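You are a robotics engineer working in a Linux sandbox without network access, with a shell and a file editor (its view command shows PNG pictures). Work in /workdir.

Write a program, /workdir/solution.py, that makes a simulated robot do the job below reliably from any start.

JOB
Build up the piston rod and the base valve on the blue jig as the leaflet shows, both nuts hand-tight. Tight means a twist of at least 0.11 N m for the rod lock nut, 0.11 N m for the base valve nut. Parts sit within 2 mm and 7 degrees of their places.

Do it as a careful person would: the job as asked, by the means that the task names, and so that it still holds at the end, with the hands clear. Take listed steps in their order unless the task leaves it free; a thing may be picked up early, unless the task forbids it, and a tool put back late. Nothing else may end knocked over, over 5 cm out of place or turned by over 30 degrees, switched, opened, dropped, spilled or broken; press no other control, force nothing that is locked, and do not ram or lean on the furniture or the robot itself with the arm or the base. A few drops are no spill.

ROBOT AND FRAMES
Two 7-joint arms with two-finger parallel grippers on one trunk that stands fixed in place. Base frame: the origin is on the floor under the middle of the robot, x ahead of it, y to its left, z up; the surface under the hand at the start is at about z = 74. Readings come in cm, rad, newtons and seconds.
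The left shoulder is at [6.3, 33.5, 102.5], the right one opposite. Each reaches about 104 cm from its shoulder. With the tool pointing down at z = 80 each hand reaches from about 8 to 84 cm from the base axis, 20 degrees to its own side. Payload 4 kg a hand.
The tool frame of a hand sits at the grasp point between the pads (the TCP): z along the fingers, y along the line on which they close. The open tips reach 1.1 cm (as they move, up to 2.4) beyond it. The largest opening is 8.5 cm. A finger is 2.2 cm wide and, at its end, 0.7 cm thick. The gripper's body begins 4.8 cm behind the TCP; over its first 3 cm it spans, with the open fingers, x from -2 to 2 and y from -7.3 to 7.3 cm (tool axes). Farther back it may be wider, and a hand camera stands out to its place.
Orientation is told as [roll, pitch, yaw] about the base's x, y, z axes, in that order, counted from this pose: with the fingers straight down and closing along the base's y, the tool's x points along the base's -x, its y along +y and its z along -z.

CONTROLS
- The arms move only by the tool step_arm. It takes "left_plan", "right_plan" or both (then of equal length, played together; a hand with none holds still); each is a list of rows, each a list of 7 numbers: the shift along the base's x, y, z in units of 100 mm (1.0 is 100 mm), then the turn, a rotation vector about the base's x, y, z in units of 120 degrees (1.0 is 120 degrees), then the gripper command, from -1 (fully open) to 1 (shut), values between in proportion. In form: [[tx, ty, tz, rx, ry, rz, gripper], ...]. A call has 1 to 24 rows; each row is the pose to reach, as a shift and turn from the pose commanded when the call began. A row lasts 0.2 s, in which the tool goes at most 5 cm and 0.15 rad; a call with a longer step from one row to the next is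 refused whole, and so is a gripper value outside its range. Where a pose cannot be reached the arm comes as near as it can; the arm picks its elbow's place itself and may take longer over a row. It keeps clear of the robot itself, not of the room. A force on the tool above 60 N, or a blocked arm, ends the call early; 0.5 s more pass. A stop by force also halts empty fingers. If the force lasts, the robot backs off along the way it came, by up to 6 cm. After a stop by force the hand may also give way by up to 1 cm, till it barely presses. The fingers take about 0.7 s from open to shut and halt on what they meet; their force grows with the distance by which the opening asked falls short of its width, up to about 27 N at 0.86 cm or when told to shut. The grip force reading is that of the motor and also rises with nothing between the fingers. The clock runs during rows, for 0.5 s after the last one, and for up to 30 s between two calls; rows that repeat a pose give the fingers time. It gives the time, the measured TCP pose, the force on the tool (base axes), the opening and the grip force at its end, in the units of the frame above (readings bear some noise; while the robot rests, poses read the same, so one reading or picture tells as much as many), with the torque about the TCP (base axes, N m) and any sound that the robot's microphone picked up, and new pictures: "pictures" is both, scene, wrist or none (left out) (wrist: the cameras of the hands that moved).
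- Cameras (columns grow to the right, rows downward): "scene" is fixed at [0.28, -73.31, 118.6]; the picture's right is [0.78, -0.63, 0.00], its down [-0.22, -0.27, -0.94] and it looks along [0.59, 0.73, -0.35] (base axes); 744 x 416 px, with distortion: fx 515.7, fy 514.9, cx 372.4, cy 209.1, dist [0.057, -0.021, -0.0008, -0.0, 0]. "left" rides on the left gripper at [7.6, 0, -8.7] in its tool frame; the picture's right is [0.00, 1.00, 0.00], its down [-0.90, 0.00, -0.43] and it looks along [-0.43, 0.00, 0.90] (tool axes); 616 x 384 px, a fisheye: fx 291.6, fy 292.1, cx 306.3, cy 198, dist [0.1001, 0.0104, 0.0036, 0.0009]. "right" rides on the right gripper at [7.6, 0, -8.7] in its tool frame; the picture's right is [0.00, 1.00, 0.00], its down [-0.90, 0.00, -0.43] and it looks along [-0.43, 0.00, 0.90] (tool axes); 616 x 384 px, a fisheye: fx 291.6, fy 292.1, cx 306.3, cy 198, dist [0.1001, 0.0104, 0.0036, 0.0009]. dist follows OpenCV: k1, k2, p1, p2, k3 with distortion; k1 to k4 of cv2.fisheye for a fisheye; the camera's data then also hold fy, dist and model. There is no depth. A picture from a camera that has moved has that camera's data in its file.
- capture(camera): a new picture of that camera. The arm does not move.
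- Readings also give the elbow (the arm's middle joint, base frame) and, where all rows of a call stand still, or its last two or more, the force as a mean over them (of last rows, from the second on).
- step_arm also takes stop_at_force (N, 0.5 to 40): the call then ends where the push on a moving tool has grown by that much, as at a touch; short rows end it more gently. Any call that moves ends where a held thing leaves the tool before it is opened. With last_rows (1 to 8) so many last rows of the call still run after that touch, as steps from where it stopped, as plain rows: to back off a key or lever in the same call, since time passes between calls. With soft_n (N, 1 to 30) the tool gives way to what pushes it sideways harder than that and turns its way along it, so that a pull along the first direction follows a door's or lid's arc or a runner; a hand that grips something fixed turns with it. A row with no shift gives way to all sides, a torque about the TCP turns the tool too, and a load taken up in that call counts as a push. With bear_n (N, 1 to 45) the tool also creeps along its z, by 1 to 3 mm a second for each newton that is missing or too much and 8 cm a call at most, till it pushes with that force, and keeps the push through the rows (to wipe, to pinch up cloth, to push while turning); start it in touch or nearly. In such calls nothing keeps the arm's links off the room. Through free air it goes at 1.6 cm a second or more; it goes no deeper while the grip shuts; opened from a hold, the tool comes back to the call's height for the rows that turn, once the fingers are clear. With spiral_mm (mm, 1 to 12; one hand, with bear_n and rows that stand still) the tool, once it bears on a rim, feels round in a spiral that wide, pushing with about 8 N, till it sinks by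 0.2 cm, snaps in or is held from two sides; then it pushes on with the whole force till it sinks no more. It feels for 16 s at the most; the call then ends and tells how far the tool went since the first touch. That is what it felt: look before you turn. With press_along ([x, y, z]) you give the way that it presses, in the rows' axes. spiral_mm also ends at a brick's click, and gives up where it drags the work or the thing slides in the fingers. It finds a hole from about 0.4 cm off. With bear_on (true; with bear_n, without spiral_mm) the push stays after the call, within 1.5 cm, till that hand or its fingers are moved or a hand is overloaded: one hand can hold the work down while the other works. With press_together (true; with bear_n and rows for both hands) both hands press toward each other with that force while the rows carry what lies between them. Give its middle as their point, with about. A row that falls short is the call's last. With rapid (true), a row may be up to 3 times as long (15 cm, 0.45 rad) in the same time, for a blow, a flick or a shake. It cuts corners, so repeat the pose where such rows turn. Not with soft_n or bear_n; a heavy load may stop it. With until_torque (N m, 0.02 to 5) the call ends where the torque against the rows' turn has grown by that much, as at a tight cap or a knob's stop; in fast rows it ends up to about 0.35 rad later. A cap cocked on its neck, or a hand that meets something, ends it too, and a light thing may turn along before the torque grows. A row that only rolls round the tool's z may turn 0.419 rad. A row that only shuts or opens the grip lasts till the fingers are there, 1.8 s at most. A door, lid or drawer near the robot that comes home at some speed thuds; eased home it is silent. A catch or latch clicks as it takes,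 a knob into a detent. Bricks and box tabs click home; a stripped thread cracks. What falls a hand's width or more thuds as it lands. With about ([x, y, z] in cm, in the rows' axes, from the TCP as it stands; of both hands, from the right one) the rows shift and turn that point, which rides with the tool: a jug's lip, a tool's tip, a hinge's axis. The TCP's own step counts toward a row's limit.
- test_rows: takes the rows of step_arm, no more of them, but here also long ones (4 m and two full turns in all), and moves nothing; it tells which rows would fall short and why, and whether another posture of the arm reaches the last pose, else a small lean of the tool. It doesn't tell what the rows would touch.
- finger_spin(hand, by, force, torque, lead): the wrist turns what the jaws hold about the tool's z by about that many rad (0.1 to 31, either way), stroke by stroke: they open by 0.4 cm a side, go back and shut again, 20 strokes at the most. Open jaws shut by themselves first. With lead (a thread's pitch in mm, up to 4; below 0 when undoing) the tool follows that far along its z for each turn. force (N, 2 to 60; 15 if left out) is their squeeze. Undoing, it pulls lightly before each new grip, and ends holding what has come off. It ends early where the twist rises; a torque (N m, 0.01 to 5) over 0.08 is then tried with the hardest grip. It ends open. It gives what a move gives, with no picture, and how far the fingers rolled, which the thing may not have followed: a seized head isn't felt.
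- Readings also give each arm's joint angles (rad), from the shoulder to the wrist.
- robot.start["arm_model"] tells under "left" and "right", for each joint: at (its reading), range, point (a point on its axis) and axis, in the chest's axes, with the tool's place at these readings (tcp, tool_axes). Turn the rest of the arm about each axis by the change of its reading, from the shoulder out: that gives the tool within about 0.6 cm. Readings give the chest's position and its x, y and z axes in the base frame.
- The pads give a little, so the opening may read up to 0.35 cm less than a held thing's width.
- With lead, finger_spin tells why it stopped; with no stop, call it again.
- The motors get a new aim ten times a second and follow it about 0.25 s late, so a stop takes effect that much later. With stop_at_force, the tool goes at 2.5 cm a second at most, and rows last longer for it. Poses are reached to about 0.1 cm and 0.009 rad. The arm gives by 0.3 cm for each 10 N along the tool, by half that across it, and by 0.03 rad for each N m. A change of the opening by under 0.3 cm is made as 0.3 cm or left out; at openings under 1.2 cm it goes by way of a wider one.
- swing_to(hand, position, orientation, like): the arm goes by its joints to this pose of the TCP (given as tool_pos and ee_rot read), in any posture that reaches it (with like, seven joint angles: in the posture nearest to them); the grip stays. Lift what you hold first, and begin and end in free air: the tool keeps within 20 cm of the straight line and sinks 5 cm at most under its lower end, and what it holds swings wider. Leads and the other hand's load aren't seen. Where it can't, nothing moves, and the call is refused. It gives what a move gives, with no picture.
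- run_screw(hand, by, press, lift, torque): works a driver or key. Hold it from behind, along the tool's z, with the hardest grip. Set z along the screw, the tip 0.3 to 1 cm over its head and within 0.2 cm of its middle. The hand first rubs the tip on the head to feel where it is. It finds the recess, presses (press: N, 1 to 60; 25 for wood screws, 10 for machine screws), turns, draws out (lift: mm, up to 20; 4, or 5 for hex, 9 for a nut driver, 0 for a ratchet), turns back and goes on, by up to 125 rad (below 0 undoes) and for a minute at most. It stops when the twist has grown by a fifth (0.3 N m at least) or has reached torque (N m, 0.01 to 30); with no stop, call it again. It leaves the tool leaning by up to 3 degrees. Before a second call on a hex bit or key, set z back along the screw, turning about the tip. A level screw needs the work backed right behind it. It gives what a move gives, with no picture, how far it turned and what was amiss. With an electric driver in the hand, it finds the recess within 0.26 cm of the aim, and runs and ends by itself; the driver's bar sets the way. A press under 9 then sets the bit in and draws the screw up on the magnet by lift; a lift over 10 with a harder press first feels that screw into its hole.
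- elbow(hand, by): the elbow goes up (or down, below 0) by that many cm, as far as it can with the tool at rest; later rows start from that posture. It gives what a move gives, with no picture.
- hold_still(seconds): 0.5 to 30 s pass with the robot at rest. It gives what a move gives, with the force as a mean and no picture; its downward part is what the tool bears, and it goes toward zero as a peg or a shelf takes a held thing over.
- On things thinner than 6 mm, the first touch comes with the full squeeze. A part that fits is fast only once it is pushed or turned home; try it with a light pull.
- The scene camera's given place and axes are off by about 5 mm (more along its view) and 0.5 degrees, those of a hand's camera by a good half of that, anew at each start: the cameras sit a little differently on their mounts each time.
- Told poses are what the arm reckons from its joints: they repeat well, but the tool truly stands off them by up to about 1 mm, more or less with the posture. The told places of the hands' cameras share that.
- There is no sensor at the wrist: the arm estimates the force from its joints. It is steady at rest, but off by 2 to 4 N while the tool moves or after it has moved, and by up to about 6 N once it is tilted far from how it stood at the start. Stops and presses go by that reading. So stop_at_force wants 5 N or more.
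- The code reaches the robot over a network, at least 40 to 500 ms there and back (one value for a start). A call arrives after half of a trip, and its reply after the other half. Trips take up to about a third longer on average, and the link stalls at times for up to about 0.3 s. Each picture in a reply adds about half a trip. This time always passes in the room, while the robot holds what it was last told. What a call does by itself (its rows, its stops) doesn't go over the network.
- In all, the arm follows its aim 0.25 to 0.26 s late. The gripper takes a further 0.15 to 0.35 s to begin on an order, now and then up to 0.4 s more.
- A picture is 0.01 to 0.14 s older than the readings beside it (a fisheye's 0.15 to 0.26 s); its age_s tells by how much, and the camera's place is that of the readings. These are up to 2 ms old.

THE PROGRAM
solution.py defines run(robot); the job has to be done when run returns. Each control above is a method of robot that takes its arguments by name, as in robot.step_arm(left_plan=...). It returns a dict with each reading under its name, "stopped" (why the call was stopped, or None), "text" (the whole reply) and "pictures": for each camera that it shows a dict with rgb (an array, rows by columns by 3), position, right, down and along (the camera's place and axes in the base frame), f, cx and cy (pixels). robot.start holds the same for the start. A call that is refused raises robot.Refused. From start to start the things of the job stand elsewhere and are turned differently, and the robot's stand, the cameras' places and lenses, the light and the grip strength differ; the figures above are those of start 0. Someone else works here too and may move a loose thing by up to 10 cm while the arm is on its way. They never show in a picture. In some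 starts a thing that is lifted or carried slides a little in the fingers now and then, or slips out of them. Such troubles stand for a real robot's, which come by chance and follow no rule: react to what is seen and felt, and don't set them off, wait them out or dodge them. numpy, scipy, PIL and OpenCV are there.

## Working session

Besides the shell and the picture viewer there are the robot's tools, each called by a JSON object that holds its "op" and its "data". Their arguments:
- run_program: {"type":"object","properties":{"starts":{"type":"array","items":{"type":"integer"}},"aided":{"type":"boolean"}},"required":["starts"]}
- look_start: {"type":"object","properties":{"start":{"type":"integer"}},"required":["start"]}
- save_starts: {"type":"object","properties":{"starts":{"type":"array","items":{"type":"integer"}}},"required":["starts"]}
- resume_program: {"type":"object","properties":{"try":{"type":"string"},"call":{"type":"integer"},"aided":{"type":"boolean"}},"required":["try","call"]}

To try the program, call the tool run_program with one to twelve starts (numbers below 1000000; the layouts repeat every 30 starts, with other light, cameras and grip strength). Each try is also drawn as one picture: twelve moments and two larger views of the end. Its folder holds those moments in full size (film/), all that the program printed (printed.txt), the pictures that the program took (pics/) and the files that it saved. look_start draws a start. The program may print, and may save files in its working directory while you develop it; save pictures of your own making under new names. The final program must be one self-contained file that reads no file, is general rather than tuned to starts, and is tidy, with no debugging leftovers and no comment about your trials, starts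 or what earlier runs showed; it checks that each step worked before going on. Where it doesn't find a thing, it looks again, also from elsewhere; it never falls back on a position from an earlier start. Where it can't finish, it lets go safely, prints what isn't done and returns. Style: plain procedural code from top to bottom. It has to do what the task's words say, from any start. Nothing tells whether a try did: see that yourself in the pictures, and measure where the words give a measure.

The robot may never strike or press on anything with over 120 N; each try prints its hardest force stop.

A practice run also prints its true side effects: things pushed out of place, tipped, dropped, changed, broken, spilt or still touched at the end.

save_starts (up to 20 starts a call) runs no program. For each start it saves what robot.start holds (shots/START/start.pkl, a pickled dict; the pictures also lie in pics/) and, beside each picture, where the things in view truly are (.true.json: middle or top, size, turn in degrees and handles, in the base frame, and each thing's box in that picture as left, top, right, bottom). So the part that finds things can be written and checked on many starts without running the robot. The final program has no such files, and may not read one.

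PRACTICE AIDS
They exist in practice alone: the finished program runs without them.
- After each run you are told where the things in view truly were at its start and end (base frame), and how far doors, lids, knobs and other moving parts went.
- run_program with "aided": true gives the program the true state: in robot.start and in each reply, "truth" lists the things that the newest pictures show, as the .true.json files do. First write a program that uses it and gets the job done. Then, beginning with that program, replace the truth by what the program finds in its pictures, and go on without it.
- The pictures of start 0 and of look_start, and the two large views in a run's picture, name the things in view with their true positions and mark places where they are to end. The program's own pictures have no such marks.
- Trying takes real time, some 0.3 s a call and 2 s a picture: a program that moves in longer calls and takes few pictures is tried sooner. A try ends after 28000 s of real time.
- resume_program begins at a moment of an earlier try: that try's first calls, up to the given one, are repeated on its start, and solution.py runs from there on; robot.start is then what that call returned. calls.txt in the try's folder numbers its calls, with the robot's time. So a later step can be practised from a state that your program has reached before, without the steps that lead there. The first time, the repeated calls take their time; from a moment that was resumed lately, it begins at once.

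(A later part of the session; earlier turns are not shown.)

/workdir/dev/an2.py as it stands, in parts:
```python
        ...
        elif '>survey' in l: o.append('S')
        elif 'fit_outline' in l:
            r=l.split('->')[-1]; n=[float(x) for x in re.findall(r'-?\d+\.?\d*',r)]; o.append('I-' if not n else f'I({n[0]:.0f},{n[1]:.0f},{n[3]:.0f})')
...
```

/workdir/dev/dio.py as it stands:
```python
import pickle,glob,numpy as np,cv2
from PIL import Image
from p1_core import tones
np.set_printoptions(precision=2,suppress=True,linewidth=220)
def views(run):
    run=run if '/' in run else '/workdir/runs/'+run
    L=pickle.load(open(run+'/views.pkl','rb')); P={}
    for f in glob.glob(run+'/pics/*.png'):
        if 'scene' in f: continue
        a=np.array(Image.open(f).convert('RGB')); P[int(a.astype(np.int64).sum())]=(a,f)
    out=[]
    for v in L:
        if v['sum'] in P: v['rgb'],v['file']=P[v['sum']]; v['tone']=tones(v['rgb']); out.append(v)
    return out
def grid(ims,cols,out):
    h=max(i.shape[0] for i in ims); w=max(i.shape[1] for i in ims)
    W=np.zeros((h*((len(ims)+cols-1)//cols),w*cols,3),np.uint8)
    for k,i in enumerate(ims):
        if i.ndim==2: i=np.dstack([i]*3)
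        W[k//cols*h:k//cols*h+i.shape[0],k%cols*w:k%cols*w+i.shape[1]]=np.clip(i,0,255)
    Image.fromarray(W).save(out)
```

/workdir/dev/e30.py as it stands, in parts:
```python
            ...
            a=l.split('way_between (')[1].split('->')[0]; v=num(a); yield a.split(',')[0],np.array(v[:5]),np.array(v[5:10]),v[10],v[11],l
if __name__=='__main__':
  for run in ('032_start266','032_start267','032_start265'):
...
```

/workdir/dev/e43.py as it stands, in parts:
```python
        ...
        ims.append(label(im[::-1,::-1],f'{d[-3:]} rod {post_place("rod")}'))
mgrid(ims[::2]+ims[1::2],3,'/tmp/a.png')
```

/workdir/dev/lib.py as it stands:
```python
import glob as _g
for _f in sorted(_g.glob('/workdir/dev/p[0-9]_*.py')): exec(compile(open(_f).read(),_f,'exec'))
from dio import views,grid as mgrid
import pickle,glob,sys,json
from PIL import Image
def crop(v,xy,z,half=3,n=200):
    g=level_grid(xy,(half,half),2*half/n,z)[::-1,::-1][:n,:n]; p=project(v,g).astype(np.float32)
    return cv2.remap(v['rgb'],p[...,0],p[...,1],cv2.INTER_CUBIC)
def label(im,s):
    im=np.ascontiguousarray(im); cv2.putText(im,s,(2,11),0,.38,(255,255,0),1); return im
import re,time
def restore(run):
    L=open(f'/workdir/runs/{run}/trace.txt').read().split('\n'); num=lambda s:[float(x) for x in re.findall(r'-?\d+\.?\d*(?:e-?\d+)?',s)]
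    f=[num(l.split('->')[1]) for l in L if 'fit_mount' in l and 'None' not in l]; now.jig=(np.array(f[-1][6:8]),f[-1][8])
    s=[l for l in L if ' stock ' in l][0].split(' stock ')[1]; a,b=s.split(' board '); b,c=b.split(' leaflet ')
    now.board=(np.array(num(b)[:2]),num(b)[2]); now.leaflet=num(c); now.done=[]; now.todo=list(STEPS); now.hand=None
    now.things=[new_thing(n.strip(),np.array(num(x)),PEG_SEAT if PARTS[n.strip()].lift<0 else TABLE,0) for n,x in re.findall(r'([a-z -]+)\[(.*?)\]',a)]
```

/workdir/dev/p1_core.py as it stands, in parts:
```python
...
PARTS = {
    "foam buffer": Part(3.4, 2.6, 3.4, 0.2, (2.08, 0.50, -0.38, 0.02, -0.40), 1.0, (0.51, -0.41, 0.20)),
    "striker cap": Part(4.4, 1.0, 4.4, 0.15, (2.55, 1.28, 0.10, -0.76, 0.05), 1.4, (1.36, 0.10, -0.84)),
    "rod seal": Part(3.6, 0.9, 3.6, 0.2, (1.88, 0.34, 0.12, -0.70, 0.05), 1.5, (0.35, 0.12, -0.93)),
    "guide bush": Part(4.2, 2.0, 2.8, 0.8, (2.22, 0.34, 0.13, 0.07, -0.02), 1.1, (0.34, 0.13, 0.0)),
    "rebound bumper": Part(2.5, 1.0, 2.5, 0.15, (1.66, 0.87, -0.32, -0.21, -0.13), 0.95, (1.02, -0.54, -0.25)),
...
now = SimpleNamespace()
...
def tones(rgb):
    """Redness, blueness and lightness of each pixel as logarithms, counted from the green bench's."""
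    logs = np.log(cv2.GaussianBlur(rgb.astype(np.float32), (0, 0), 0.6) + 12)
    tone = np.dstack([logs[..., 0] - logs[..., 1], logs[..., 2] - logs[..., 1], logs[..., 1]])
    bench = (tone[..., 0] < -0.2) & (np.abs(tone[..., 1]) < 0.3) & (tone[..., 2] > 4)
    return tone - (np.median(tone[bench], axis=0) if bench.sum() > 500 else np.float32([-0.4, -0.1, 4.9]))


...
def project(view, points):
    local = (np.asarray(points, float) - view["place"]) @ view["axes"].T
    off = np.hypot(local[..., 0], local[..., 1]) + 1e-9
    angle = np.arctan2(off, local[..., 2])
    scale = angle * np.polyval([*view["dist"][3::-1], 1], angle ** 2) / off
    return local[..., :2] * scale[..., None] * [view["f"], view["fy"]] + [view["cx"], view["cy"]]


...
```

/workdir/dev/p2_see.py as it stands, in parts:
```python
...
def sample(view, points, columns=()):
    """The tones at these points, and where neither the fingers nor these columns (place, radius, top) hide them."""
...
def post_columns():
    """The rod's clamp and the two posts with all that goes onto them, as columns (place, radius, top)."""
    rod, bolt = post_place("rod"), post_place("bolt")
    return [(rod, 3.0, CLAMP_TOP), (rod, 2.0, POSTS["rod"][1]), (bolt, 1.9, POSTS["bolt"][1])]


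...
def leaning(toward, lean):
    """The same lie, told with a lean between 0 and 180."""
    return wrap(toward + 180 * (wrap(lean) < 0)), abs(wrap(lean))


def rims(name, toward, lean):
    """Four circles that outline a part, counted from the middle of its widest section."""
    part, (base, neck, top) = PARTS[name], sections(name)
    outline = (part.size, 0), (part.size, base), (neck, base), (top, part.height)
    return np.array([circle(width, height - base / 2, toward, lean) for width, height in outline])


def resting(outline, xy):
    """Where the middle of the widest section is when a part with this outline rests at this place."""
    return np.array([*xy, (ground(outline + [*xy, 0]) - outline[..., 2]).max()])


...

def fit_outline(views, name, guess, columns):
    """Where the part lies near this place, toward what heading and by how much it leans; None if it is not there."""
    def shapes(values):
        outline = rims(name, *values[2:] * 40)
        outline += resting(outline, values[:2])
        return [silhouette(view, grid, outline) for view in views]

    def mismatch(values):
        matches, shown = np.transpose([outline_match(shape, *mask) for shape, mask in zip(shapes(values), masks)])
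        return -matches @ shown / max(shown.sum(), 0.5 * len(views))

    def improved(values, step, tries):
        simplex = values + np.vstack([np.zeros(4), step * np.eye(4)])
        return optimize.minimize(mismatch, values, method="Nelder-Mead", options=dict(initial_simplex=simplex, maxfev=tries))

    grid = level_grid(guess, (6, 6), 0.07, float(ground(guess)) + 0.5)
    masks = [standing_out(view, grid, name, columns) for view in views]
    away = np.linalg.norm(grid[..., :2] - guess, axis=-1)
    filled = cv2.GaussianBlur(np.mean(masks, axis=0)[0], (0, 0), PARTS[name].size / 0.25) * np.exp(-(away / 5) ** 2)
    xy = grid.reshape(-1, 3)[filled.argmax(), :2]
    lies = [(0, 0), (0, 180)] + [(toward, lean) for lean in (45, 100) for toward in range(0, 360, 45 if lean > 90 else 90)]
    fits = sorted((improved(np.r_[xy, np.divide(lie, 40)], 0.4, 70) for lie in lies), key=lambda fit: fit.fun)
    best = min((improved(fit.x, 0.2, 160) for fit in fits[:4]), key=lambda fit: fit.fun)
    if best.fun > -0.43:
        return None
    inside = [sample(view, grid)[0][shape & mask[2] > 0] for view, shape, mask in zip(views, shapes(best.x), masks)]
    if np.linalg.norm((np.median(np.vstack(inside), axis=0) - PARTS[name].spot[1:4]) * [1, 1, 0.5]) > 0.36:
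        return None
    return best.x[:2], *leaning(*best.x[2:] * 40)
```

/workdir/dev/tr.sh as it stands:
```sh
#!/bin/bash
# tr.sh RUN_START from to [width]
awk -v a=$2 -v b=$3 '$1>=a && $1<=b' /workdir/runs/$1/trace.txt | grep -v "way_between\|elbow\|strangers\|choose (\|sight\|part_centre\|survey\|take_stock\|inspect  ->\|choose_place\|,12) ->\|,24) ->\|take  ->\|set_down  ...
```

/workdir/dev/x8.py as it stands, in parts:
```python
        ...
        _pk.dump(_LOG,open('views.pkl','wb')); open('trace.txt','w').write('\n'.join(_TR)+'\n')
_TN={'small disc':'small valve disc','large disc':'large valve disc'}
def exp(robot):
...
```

```bash
cd /workdir/dev; cat > ins.py <<'E'
from lib import *
import os
def load(run):
    f=f'/tmp/ins_{run}.pkl'
    if os.path.exists(f): return pickle.load(open(f,'rb'))
    out=[]
    for d in sorted(glob.glob(f'/workdir/runs/{run}_*')):
        G={}; L=open(d+'/trace.txt').read().split('\n')
        for v in views(d):
            if v['tag']=='inspect': v.pop('tone'); G.setdefault(v['target'][2],[]).append(v)
        for k,vs in G.items():
            l=next(x for x in L if 'fit_outline' in x and int(x.split()[0])>k)
            vs[0]['cols']=[(np.array(a.split(),float),float(b),float(c)) for a,b,c in re.findall(r'\(\[([-\d. ]+)\],([\d.]+),([\d.]+)\)',l.split('->')[0])]
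            n=[float(x) for x in re.findall(r'-?\d+\.?\d*',l.split('->')[1])]; vs[0]['fit']=(np.array(n[:2]),n[2],n[3]) if n else None
            out.append((d[-3:],k,vs))
    pickle.dump(out,open(f,'wb')); return out
def prep(vs):
    now.jig,now.board=vs[0]['jig'],vs[0]['board']
    return [dict(v,tone=tones(v['rgb'])) for v in vs]
TN={'small disc':'small valve disc','large disc':'large valve disc'}
def true(vs):
    name,xy,_=vs[0]['target']
    t=[t for v in vs for t in (v['truth'] or []) if t['name']==TN.get(name,name) and np.hypot(*np.subtract(t['centre'][:2],xy))<4]
    return min(t,key=lambda t:np.hypot(*np.subtract(t['centre'][:2],xy))) if t else None
def zoom(v,p,n=110,half=2.9,outline=None):
    c=project(v,p); s=n/(2*half/np.linalg.norm(p-v['place'])*v['f']*1.1)
    M=np.array([[s,0,n/2-s*c[0]],[0,s,n/2-s*c[1]]]); im=cv2.warpAffine(v['rgb'],M,(n,n),flags=cv2.INTER_CUBIC)
    if outline is not None:
        for k,r in enumerate(outline):
            for q in project(v,r)[::2]*s+M[:,2]:
                if 0<=q[0]<n-1 and 0<=q[1]<n-1: im[int(q[1]+.5),int(q[0]+.5)]=(255,0,255) if k<3 else (255,255,0)
    return im
def tile(st,k,vs,fit,n=110,extra=0):
    name,guess,_=vs[0]['target']; xy,to,lean=fit or (guess,0,0); o=rims(name,to,lean); p=resting(o,xy)
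    im=np.zeros((n,n*4+4,3),np.uint8)
    for i,v in enumerate(vs[:4]): im[:,i*n:(i+1)*n]=zoom(v,p,n,max(PARTS[name][:2])*.55+.9+extra+2*(not fit),o+p if fit else None)
    t=true(vs); return label(im,f"{st}@{k} {name} "+(f"lean {lean:.0f}" if fit else 'none')+f" n{len(vs)}"+(f" T{t['tilt']} d{np.hypot(*np.subtract(t['centre'][:2],xy[:2])):.1f}" if t else ''))
if __name__=='__main__':
    D=load(sys.argv[1]); ims=[]
    for a in sys.argv[2:]:
        s,lo,hi=a.split(':')
        for st,k,vs in D:
            if st==s and int(lo)<=k<=int(hi): prep(vs[:1]); ims.append(tile(st,k,vs,vs[0]['fit'],extra=.5))
    print(len(D),len(ims)); mgrid(ims,3,'/tmp/a.png')
E
python ins.py 035 284:1083:1291 285:380:470 289:740:780 291:250:330 287:850:1000 295:660:780
```

```text
167 21
```

View /tmp/a.png

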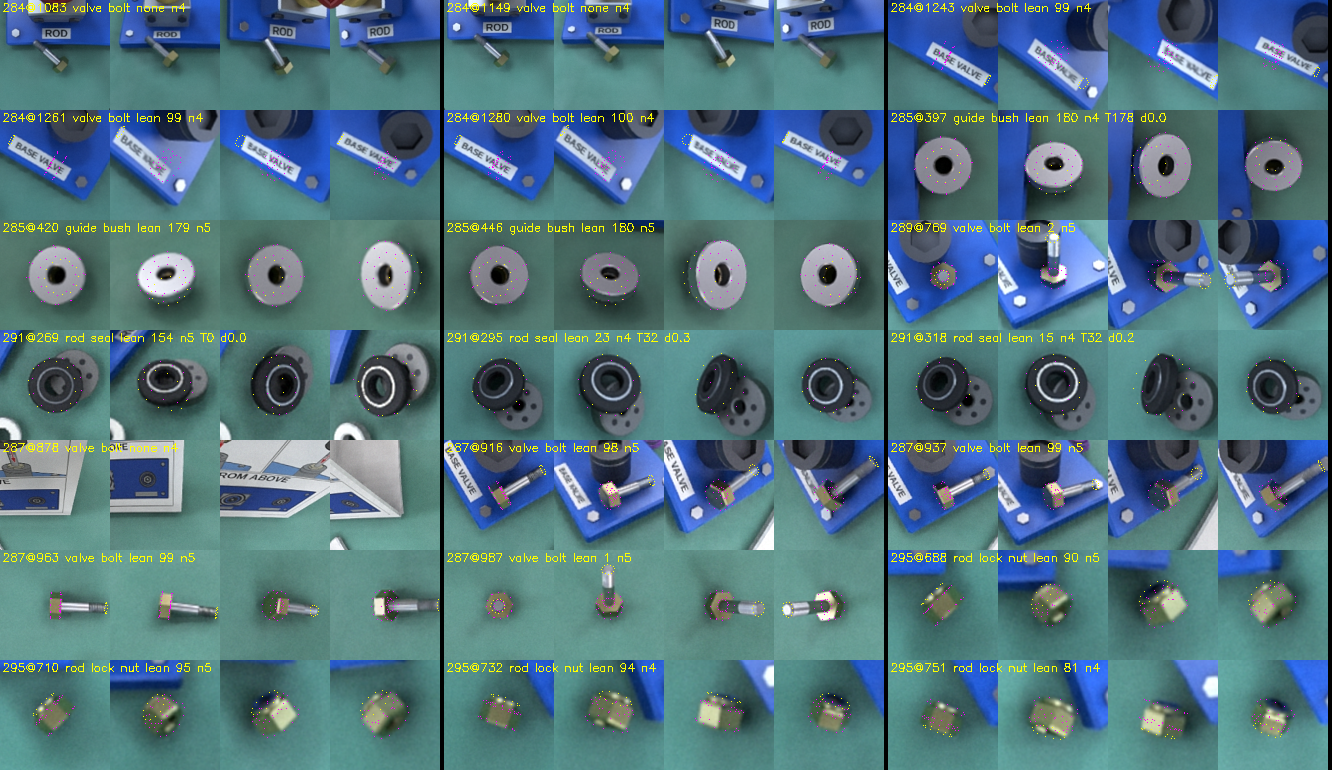

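```bash
cd /workdir/dev; cat > e44.py <<'E'
from ins import *
import lib,inspect as _i
from multiprocessing import Pool
src=open('p2_see.py').read(); src=src[src.index('def fit_outline'):]
src=src[:src.index('    if best.fun > -0.43')]+'''    inside = [sample(view, grid)[0][shape & mask[2] > 0] for view, shape, mask in zip(views, shapes(best.x), masks)]
    tone=np.median(np.vstack(inside), axis=0) if sum(map(len,inside)) else np.zeros(3)
    return (best.x[:2], *leaning(*best.x[2:] * 40)), -best.fun, tone-PARTS[name].spot[1:4]
'''
exec(src.replace('def fit_outline','def raw'),lib.__dict__)
D=load('035')
def f(i):
    st,k,vs=D[i]; vs=prep(vs); name,guess,_=vs[0]['target']
    cols=[c for c in vs[0]['cols'] if c[2]<78.19]+post_columns()
    fit,s,dt=lib.raw(vs,name,guess,cols); return i,fit,s,dt
if __name__=='__main__':
    with Pool(2) as p: R=p.map(f,range(len(D)))
    pickle.dump(R,open('/tmp/r44.pkl','wb')); ims=[]
    for i,fit,s,dt in R:
        st,k,vs=D[i]; c=np.linalg.norm(dt*[1,1,.5])
        if s<.5 or c>.28 or vs[0]['fit'] is None:
            prep(vs[:1]); im=tile(st,k,vs,fit,n=80,extra=.8); cv2.putText(im,f's{s:.2f} c{c:.2f} {dt}',(2,76),0,.38,(255,255,0),1); ims.append(im)
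    print(len(ims)); mgrid(ims,4,'/tmp/a.png')
E
time python e44.py
```

```text
50
real	2m53.624s
user	5m39.193s
sys	0m1.013s
```

View /tmp/a.png

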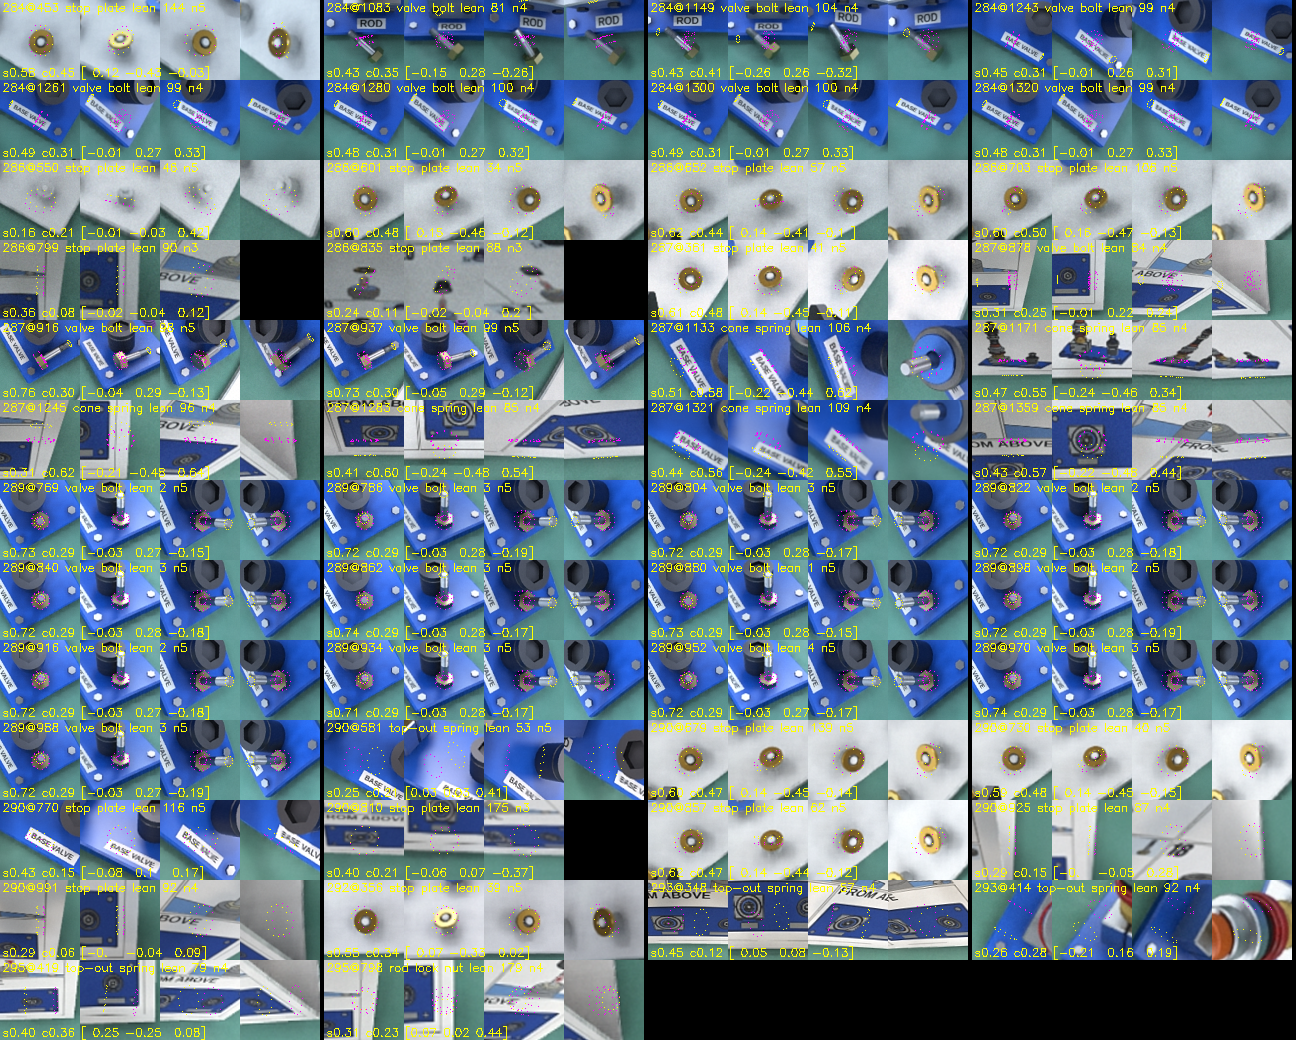

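```bash
cd /workdir/dev; ./tr.sh 035_start284 420 500 420 | grep "stock\|DROP\|>take\|face_share\|grasp ->\|>inspect" | cut -c1-420; grep -h "move!" ../runs/035_*/trace.txt | grep -v "left the tool" | sed 's/  */ /g' | cut -c1-260 | head -24; python - <<'E'
import pickle,numpy as np
from ins import *
D=load('035'); R=pickle.load(open('/tmp/r44.pkl','rb'))
print(sorted((round(s,2),D[i][2][0]['target'][0].split()[-1],D[i][0]+'@'+str(D[i][1])) for i,fit,s,dt in R if D[i][2][0]['fit'] is not None)[:22])
E
```

```text
 442 1031.3 stock cone spring[ 44.21 -28.61] rod lock nut[48.06 9.97] spacer sleeve[ 49.34 -13.36] banded piston[ 50.98 -18.86] base valve nut[ 51.32 -45.23] valve body[ 52.2 -31.63] valve bolt[64.99 7.8 ] large disc[ 72.1 -39.74] stop plate[ 66.51 -39.55] large disc[ 72.3 -34.15] small disc[ 66.7 -33.95] large disc[ 72.49 -28.55] small disc[ 66.9 -28.36] board ([ 69.5 -34.05],88) leaflet (81.50,-45.90,-2.55)
 442 1031.3 >take (<stop plate [ 66.51 -39.55] right t38 0/30 >)
 445 1042.5 face_share (view,stop plate,[ 66.5 -39.42],75.90) -> 1.00
 452 1056.1 grasp -> False
 453 1059.1 >inspect (<stop plate [ 66.5 -39.42] foot 75.9 lean None to 0>)
 493 1144.2 stock cone spring[ 44.21 -28.61] rod lock nut[48.06 9.97] spacer sleeve[ 49.34 -13.36] banded piston[ 50.98 -18.86] base valve nut[ 51.32 -45.23] valve body[ 52.2 -31.63] stop plate[ 53.03 -13.12]None valve bolt[64.99 7.8 ] large disc[ 72.1 -39.74] large disc[ 72.3 -34.15] small disc[ 66.7 -33.95] large disc[ 72.49 -28.55] small disc[ 66.9 -28.36] board ([ 69.5 -33.75],88) leaflet (81.50,-45.90,-2.55)
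 493 1144.2 >inspect (<stop plate [ 53.03 -13.12] foot 74.0 lean None to 0>)
 241 571.3 move! right want [ 52.18 -2.93 106. 29.86 -11.86] at [ 58.89 1.43 96.04 29.86 -11.86] F [-0.4, 0.1, 0.2] w 0.0 
 897 2091.6 move! right want [64.95 -2.58 97.54 29.77 0. ] at [64.95 -2.6 98.08 29.89 0.11] F [-1.3, 0.3, 8.0] w 0.0 
 344 874.1 move! right want [64.46 2.13 92.65 29.9 38. ] at [64.48 2.18 92.12 30.3 37.59] F [4.7, 4.4, -3.1] w 3.48 
 130 274.4 move! left want [ 54.68 10.03 106. -29.89 -16.5 ] at [ 55.55 9.58 105.13 -29.97 -16.56] F [-3.0, -1.5, -1.6] w 0.0 
 299 678.8 move! right want [30.68 -4. 80.65 0. 52. ] at [31.19 -3.86 80.77 0.07 49.62] F [2.9, -1.0, 3.7] w 8.51 
 322 741.9 move! right want [30.68 -4. 80.65 0. 52. ] at [31.11 -3.87 80.76 0.13 49.28] F [3.5, -1.1, 4.0] w 8.51 
 337 784.3 move! left want [ 42.19 -4.1 78.68 -23.4 -12. ] at [ 42.33 -3.88 78.08 -23.29 -12.21] F [0.3, -0.1, 0.1] w 4.67 
 344 810.3 move! right want [30.52 -3.95 80.65 0. 52. ] at [31.09 -3.85 80.77 0.2 49.22] F [2.7, -1.5, 3.1] w 8.51 
 369 891.8 move! right want [30.68 -4. 80.65 0. 52. ] at [31.16 -3.94 80.74 -0.08 49.1 ] F [0.9, -0.1, 3.9] w 8.51 
 394 975.0 move! right want [30.68 -4. 80.65 0. 52. ] at [31.21 -3.88 80.73 0.02 49.39] F [1.5, -1.3, 3.3] w 8.51 
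 419 1058.9 move! right want [30.68 -4. 80.65 0. 52. ] at [31.14 -3.85 80.75 0.15 49.27] F [0.6, 3.3, 3.1] w 8.51 
 442 1123.2 move! right want [30.68 -4. 80.65 0. 52. ] at [31.15 -3.91 80.8 0.21 49.39] F [1.5, -1.6, 3.8] w 8.48 
 467 1207.9 move! right want [30.68 -4. 80.65 0. 52. ] at [31.17 -3.92 80.79 0.15 49.1 ] F [2.9, 1.9, 3.8] w 8.48 
 538 1407.0 move! right want [30.68 -4. 80.65 0. 52. ] at [31.2 -3.89 80.77 -0.11 49.5 ] F [1.1, -0.6, 3.0] w 8.48 
 317 635.5 move! right want [ 55.53 -9.69 106. 30.26 -12.61] at [ 59.92 -7.6 102.6 30.26 -12.43] F [-1.3, -0.4, 0.4] w 0.0 
 709 1438.3 move! right want [ 55.09 14.99 79.24 135.3 4. ] at [ 55.29 15.18 80.09 135.15 3.78] F [0.8, -1.1, -1.8] w 3.0 
[(np.float64(0.45), 'bolt', '284@1243'), (np.float64(0.45), 'spring', '293@348'), (np.float64(0.48), 'bolt', '284@1280'), (np.float64(0.48), 'bolt', '284@1320'), (np.float64(0.49), 'bolt', '284@1261'), (np.float64(0.49), 'bolt', '284@1300'), (np.float64(0.57), 'seal', '291@318'), (np.float64(0.58), 'buffer', '294@128'), (np.float64(0.58), 'seal', '291@269'), (np.float64(0.61), 'nut', '292@1060'), (np.float64(0.62), 'bush', '285@567'), (np.float64(0.62), 'bush', '285@615'), (np.float64(0.62), 'nut', '294@738'), (np.float64(0.62), 'seal', '291@338'), (np.float64(0.62), 'seal', '291@389'), (np.float64(0.63), 'seal', '284@161'), (np.float64(0.63), 'seal', '291@364'), (np.float64(0.63), 'seal', '291@414'), (np.float64(0.63), 'seal', '291@438'), (np.float64(0.63), 'seal', '291@462'), (np.float64(0.63), 'seal', '291@486'), (np.float64(0.64), 'bush', '285@663')]
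```

View /workdir/runs/035_start293/film.png

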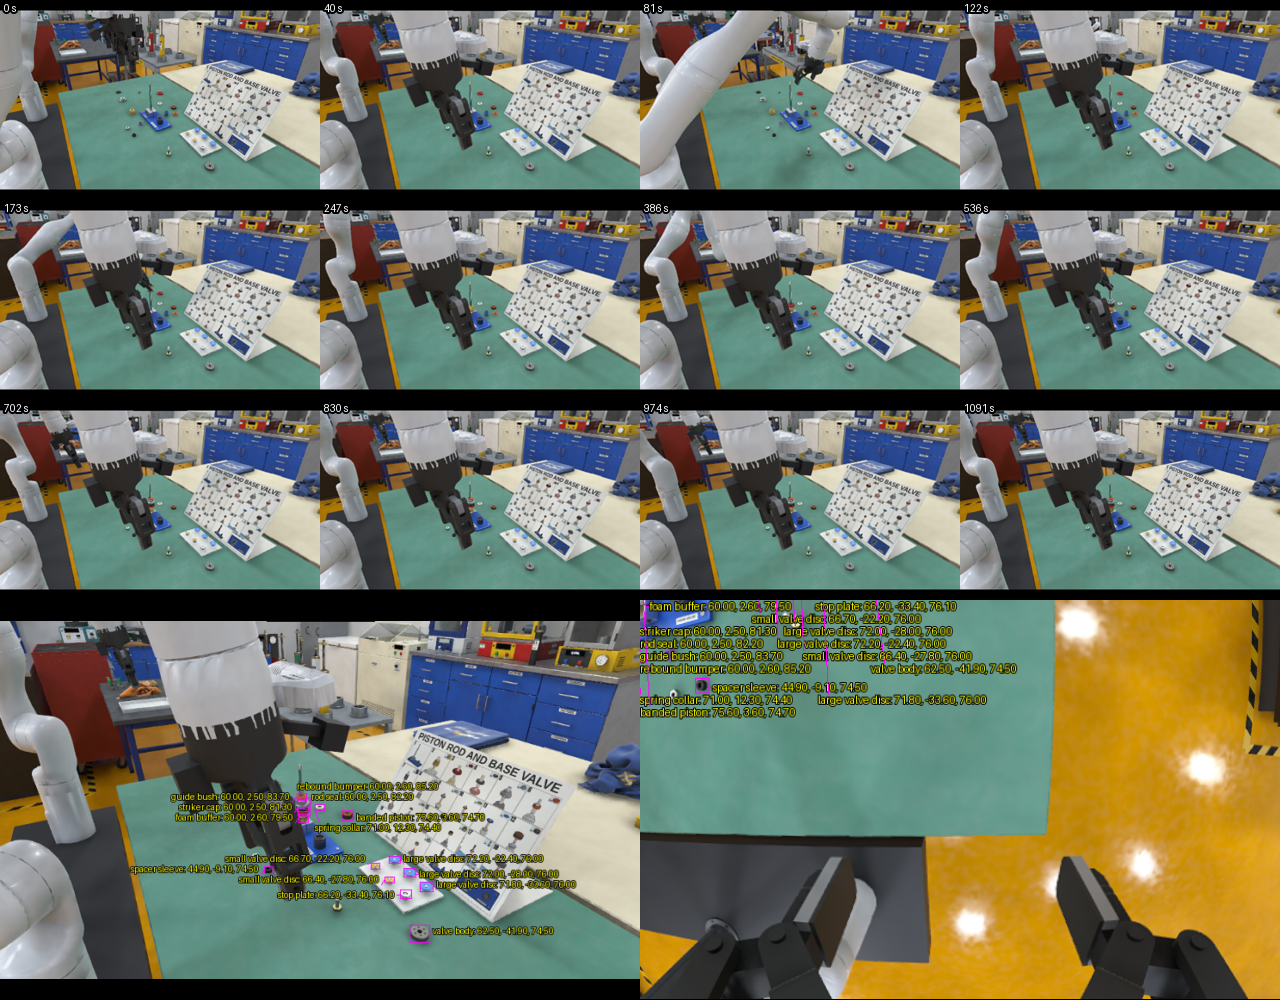

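```bash
cd /workdir/dev; python - <<'E'
import glob,re,pickle,numpy as np
for d in sorted(glob.glob('../runs/03[245]_*')):
    L=open(d+'/trace.txt').read().split('\n'); V=pickle.load(open(d+'/views.pkl','rb')); o=[]
    for name in ('foam buffer','rod seal','rebound bumper'):
      for i,l in enumerate(L):
        if '>thread_on (<'+name in l:
            c=int(l.split()[0]); w=[v['opening'] for v in V if v['call']<=c][-1]; k=i+1; s=[]
            while 'thread_on  ->' not in L[k]:
                m=re.search(r'lower!.* at \[(.*?)\].* w (\S+) g (\S+)',L[k])
                if m: s.append(f'{float(m[1].split()[2]):.1f}w{m[2]}')
                k+=1
            o.append(f'{name.split()[1][:4]} {w} '+' '.join(s[:3])+(f'..{len(s)}' if len(s)>3 else '')+('' if 'True' in L[k] else ' FAIL'))
    print(d[-3:],' | '.join(o))
E
```

```text
265 buff 2.88  | seal 3.04  | bump 2.5 
266 buff 2.92 92.2w3.31 | seal 3.04  | bump 2.44 
267 buff 2.92 92.1w3.32 92.1w3.4 91.9w3.4 | seal 3.0  | bump 2.48 
274 buff 2.97  | seal 3.23  | bump 2.41 
275 buff 2.86 92.1w3.23 | seal 3.09 90.0w3.54 89.5w3.54 FAIL | seal 3.13  | bump 2.48 
276 buff 2.88 92.2w3.33 | seal 3.14  | bump 2.5 
277 buff 2.88 92.2w2.88 92.2w3.24 | seal 3.08  | bump 2.44 
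278 buff 2.83 92.2w3.25 92.3w3.28 | seal 3.16  | bump 2.49 
279 buff 2.87  | seal 3.0 92.2w3.46 92.2w3.46 | bump 2.48 
280 buff 2.85  | seal 3.12  | bump 2.42 
281 buff 2.93 92.2w3.36 92.2w3.39 | seal 3.13  | bump 2.49 
282 buff 2.81  | seal 3.04  | bump 2.43 92.2w2.43 92.3w2.43
283 buff 2.8 92.2w3.24 | seal 3.04 92.1w3.48 92.2w3.48 | bump 2.48 
298 buff 2.97  | seal 3.08  | bump 2.49 
299 buff 2.84  | seal 3.0 92.7w2.76 92.7w2.76 92.8w2.76..13 FAIL | bump 2.44 
284 buff 3.04 92.1w3.35 92.1w3.41 | seal 3.12 91.4w3.48 91.4w3.48 91.3w3.48 FAIL | seal 3.16  | bump 2.44 
285 buff 2.88 92.2w3.24 | seal 3.08 
286 buff 2.99  | seal 3.13  | bump 2.48 
287 buff 2.91 92.2w3.33 | seal 3.04  | bump 2.43 
288 buff 2.84  | seal 3.0 92.1w3.48 | bump 2.44 
289 buff 2.89  | seal 3.04  | bump 2.43 
290 buff 2.93  | seal 3.15 92.1w3.57 92.2w3.57 | bump 2.39 
291 buff 2.94 
292 buff 2.88  | seal 3.04  | bump 2.48 
293 buff 2.97 92.3w3.36 92.2w3.39 | seal 3.16 92.2w3.61 92.2w3.61 | bump 2.44 92.1w2.44 92.3w2.44
294 buff 2.93  | seal 3.04  | bump 2.49 
295 buff 2.84 92.2w3.24 | seal 3.04  | bump 2.48 
```

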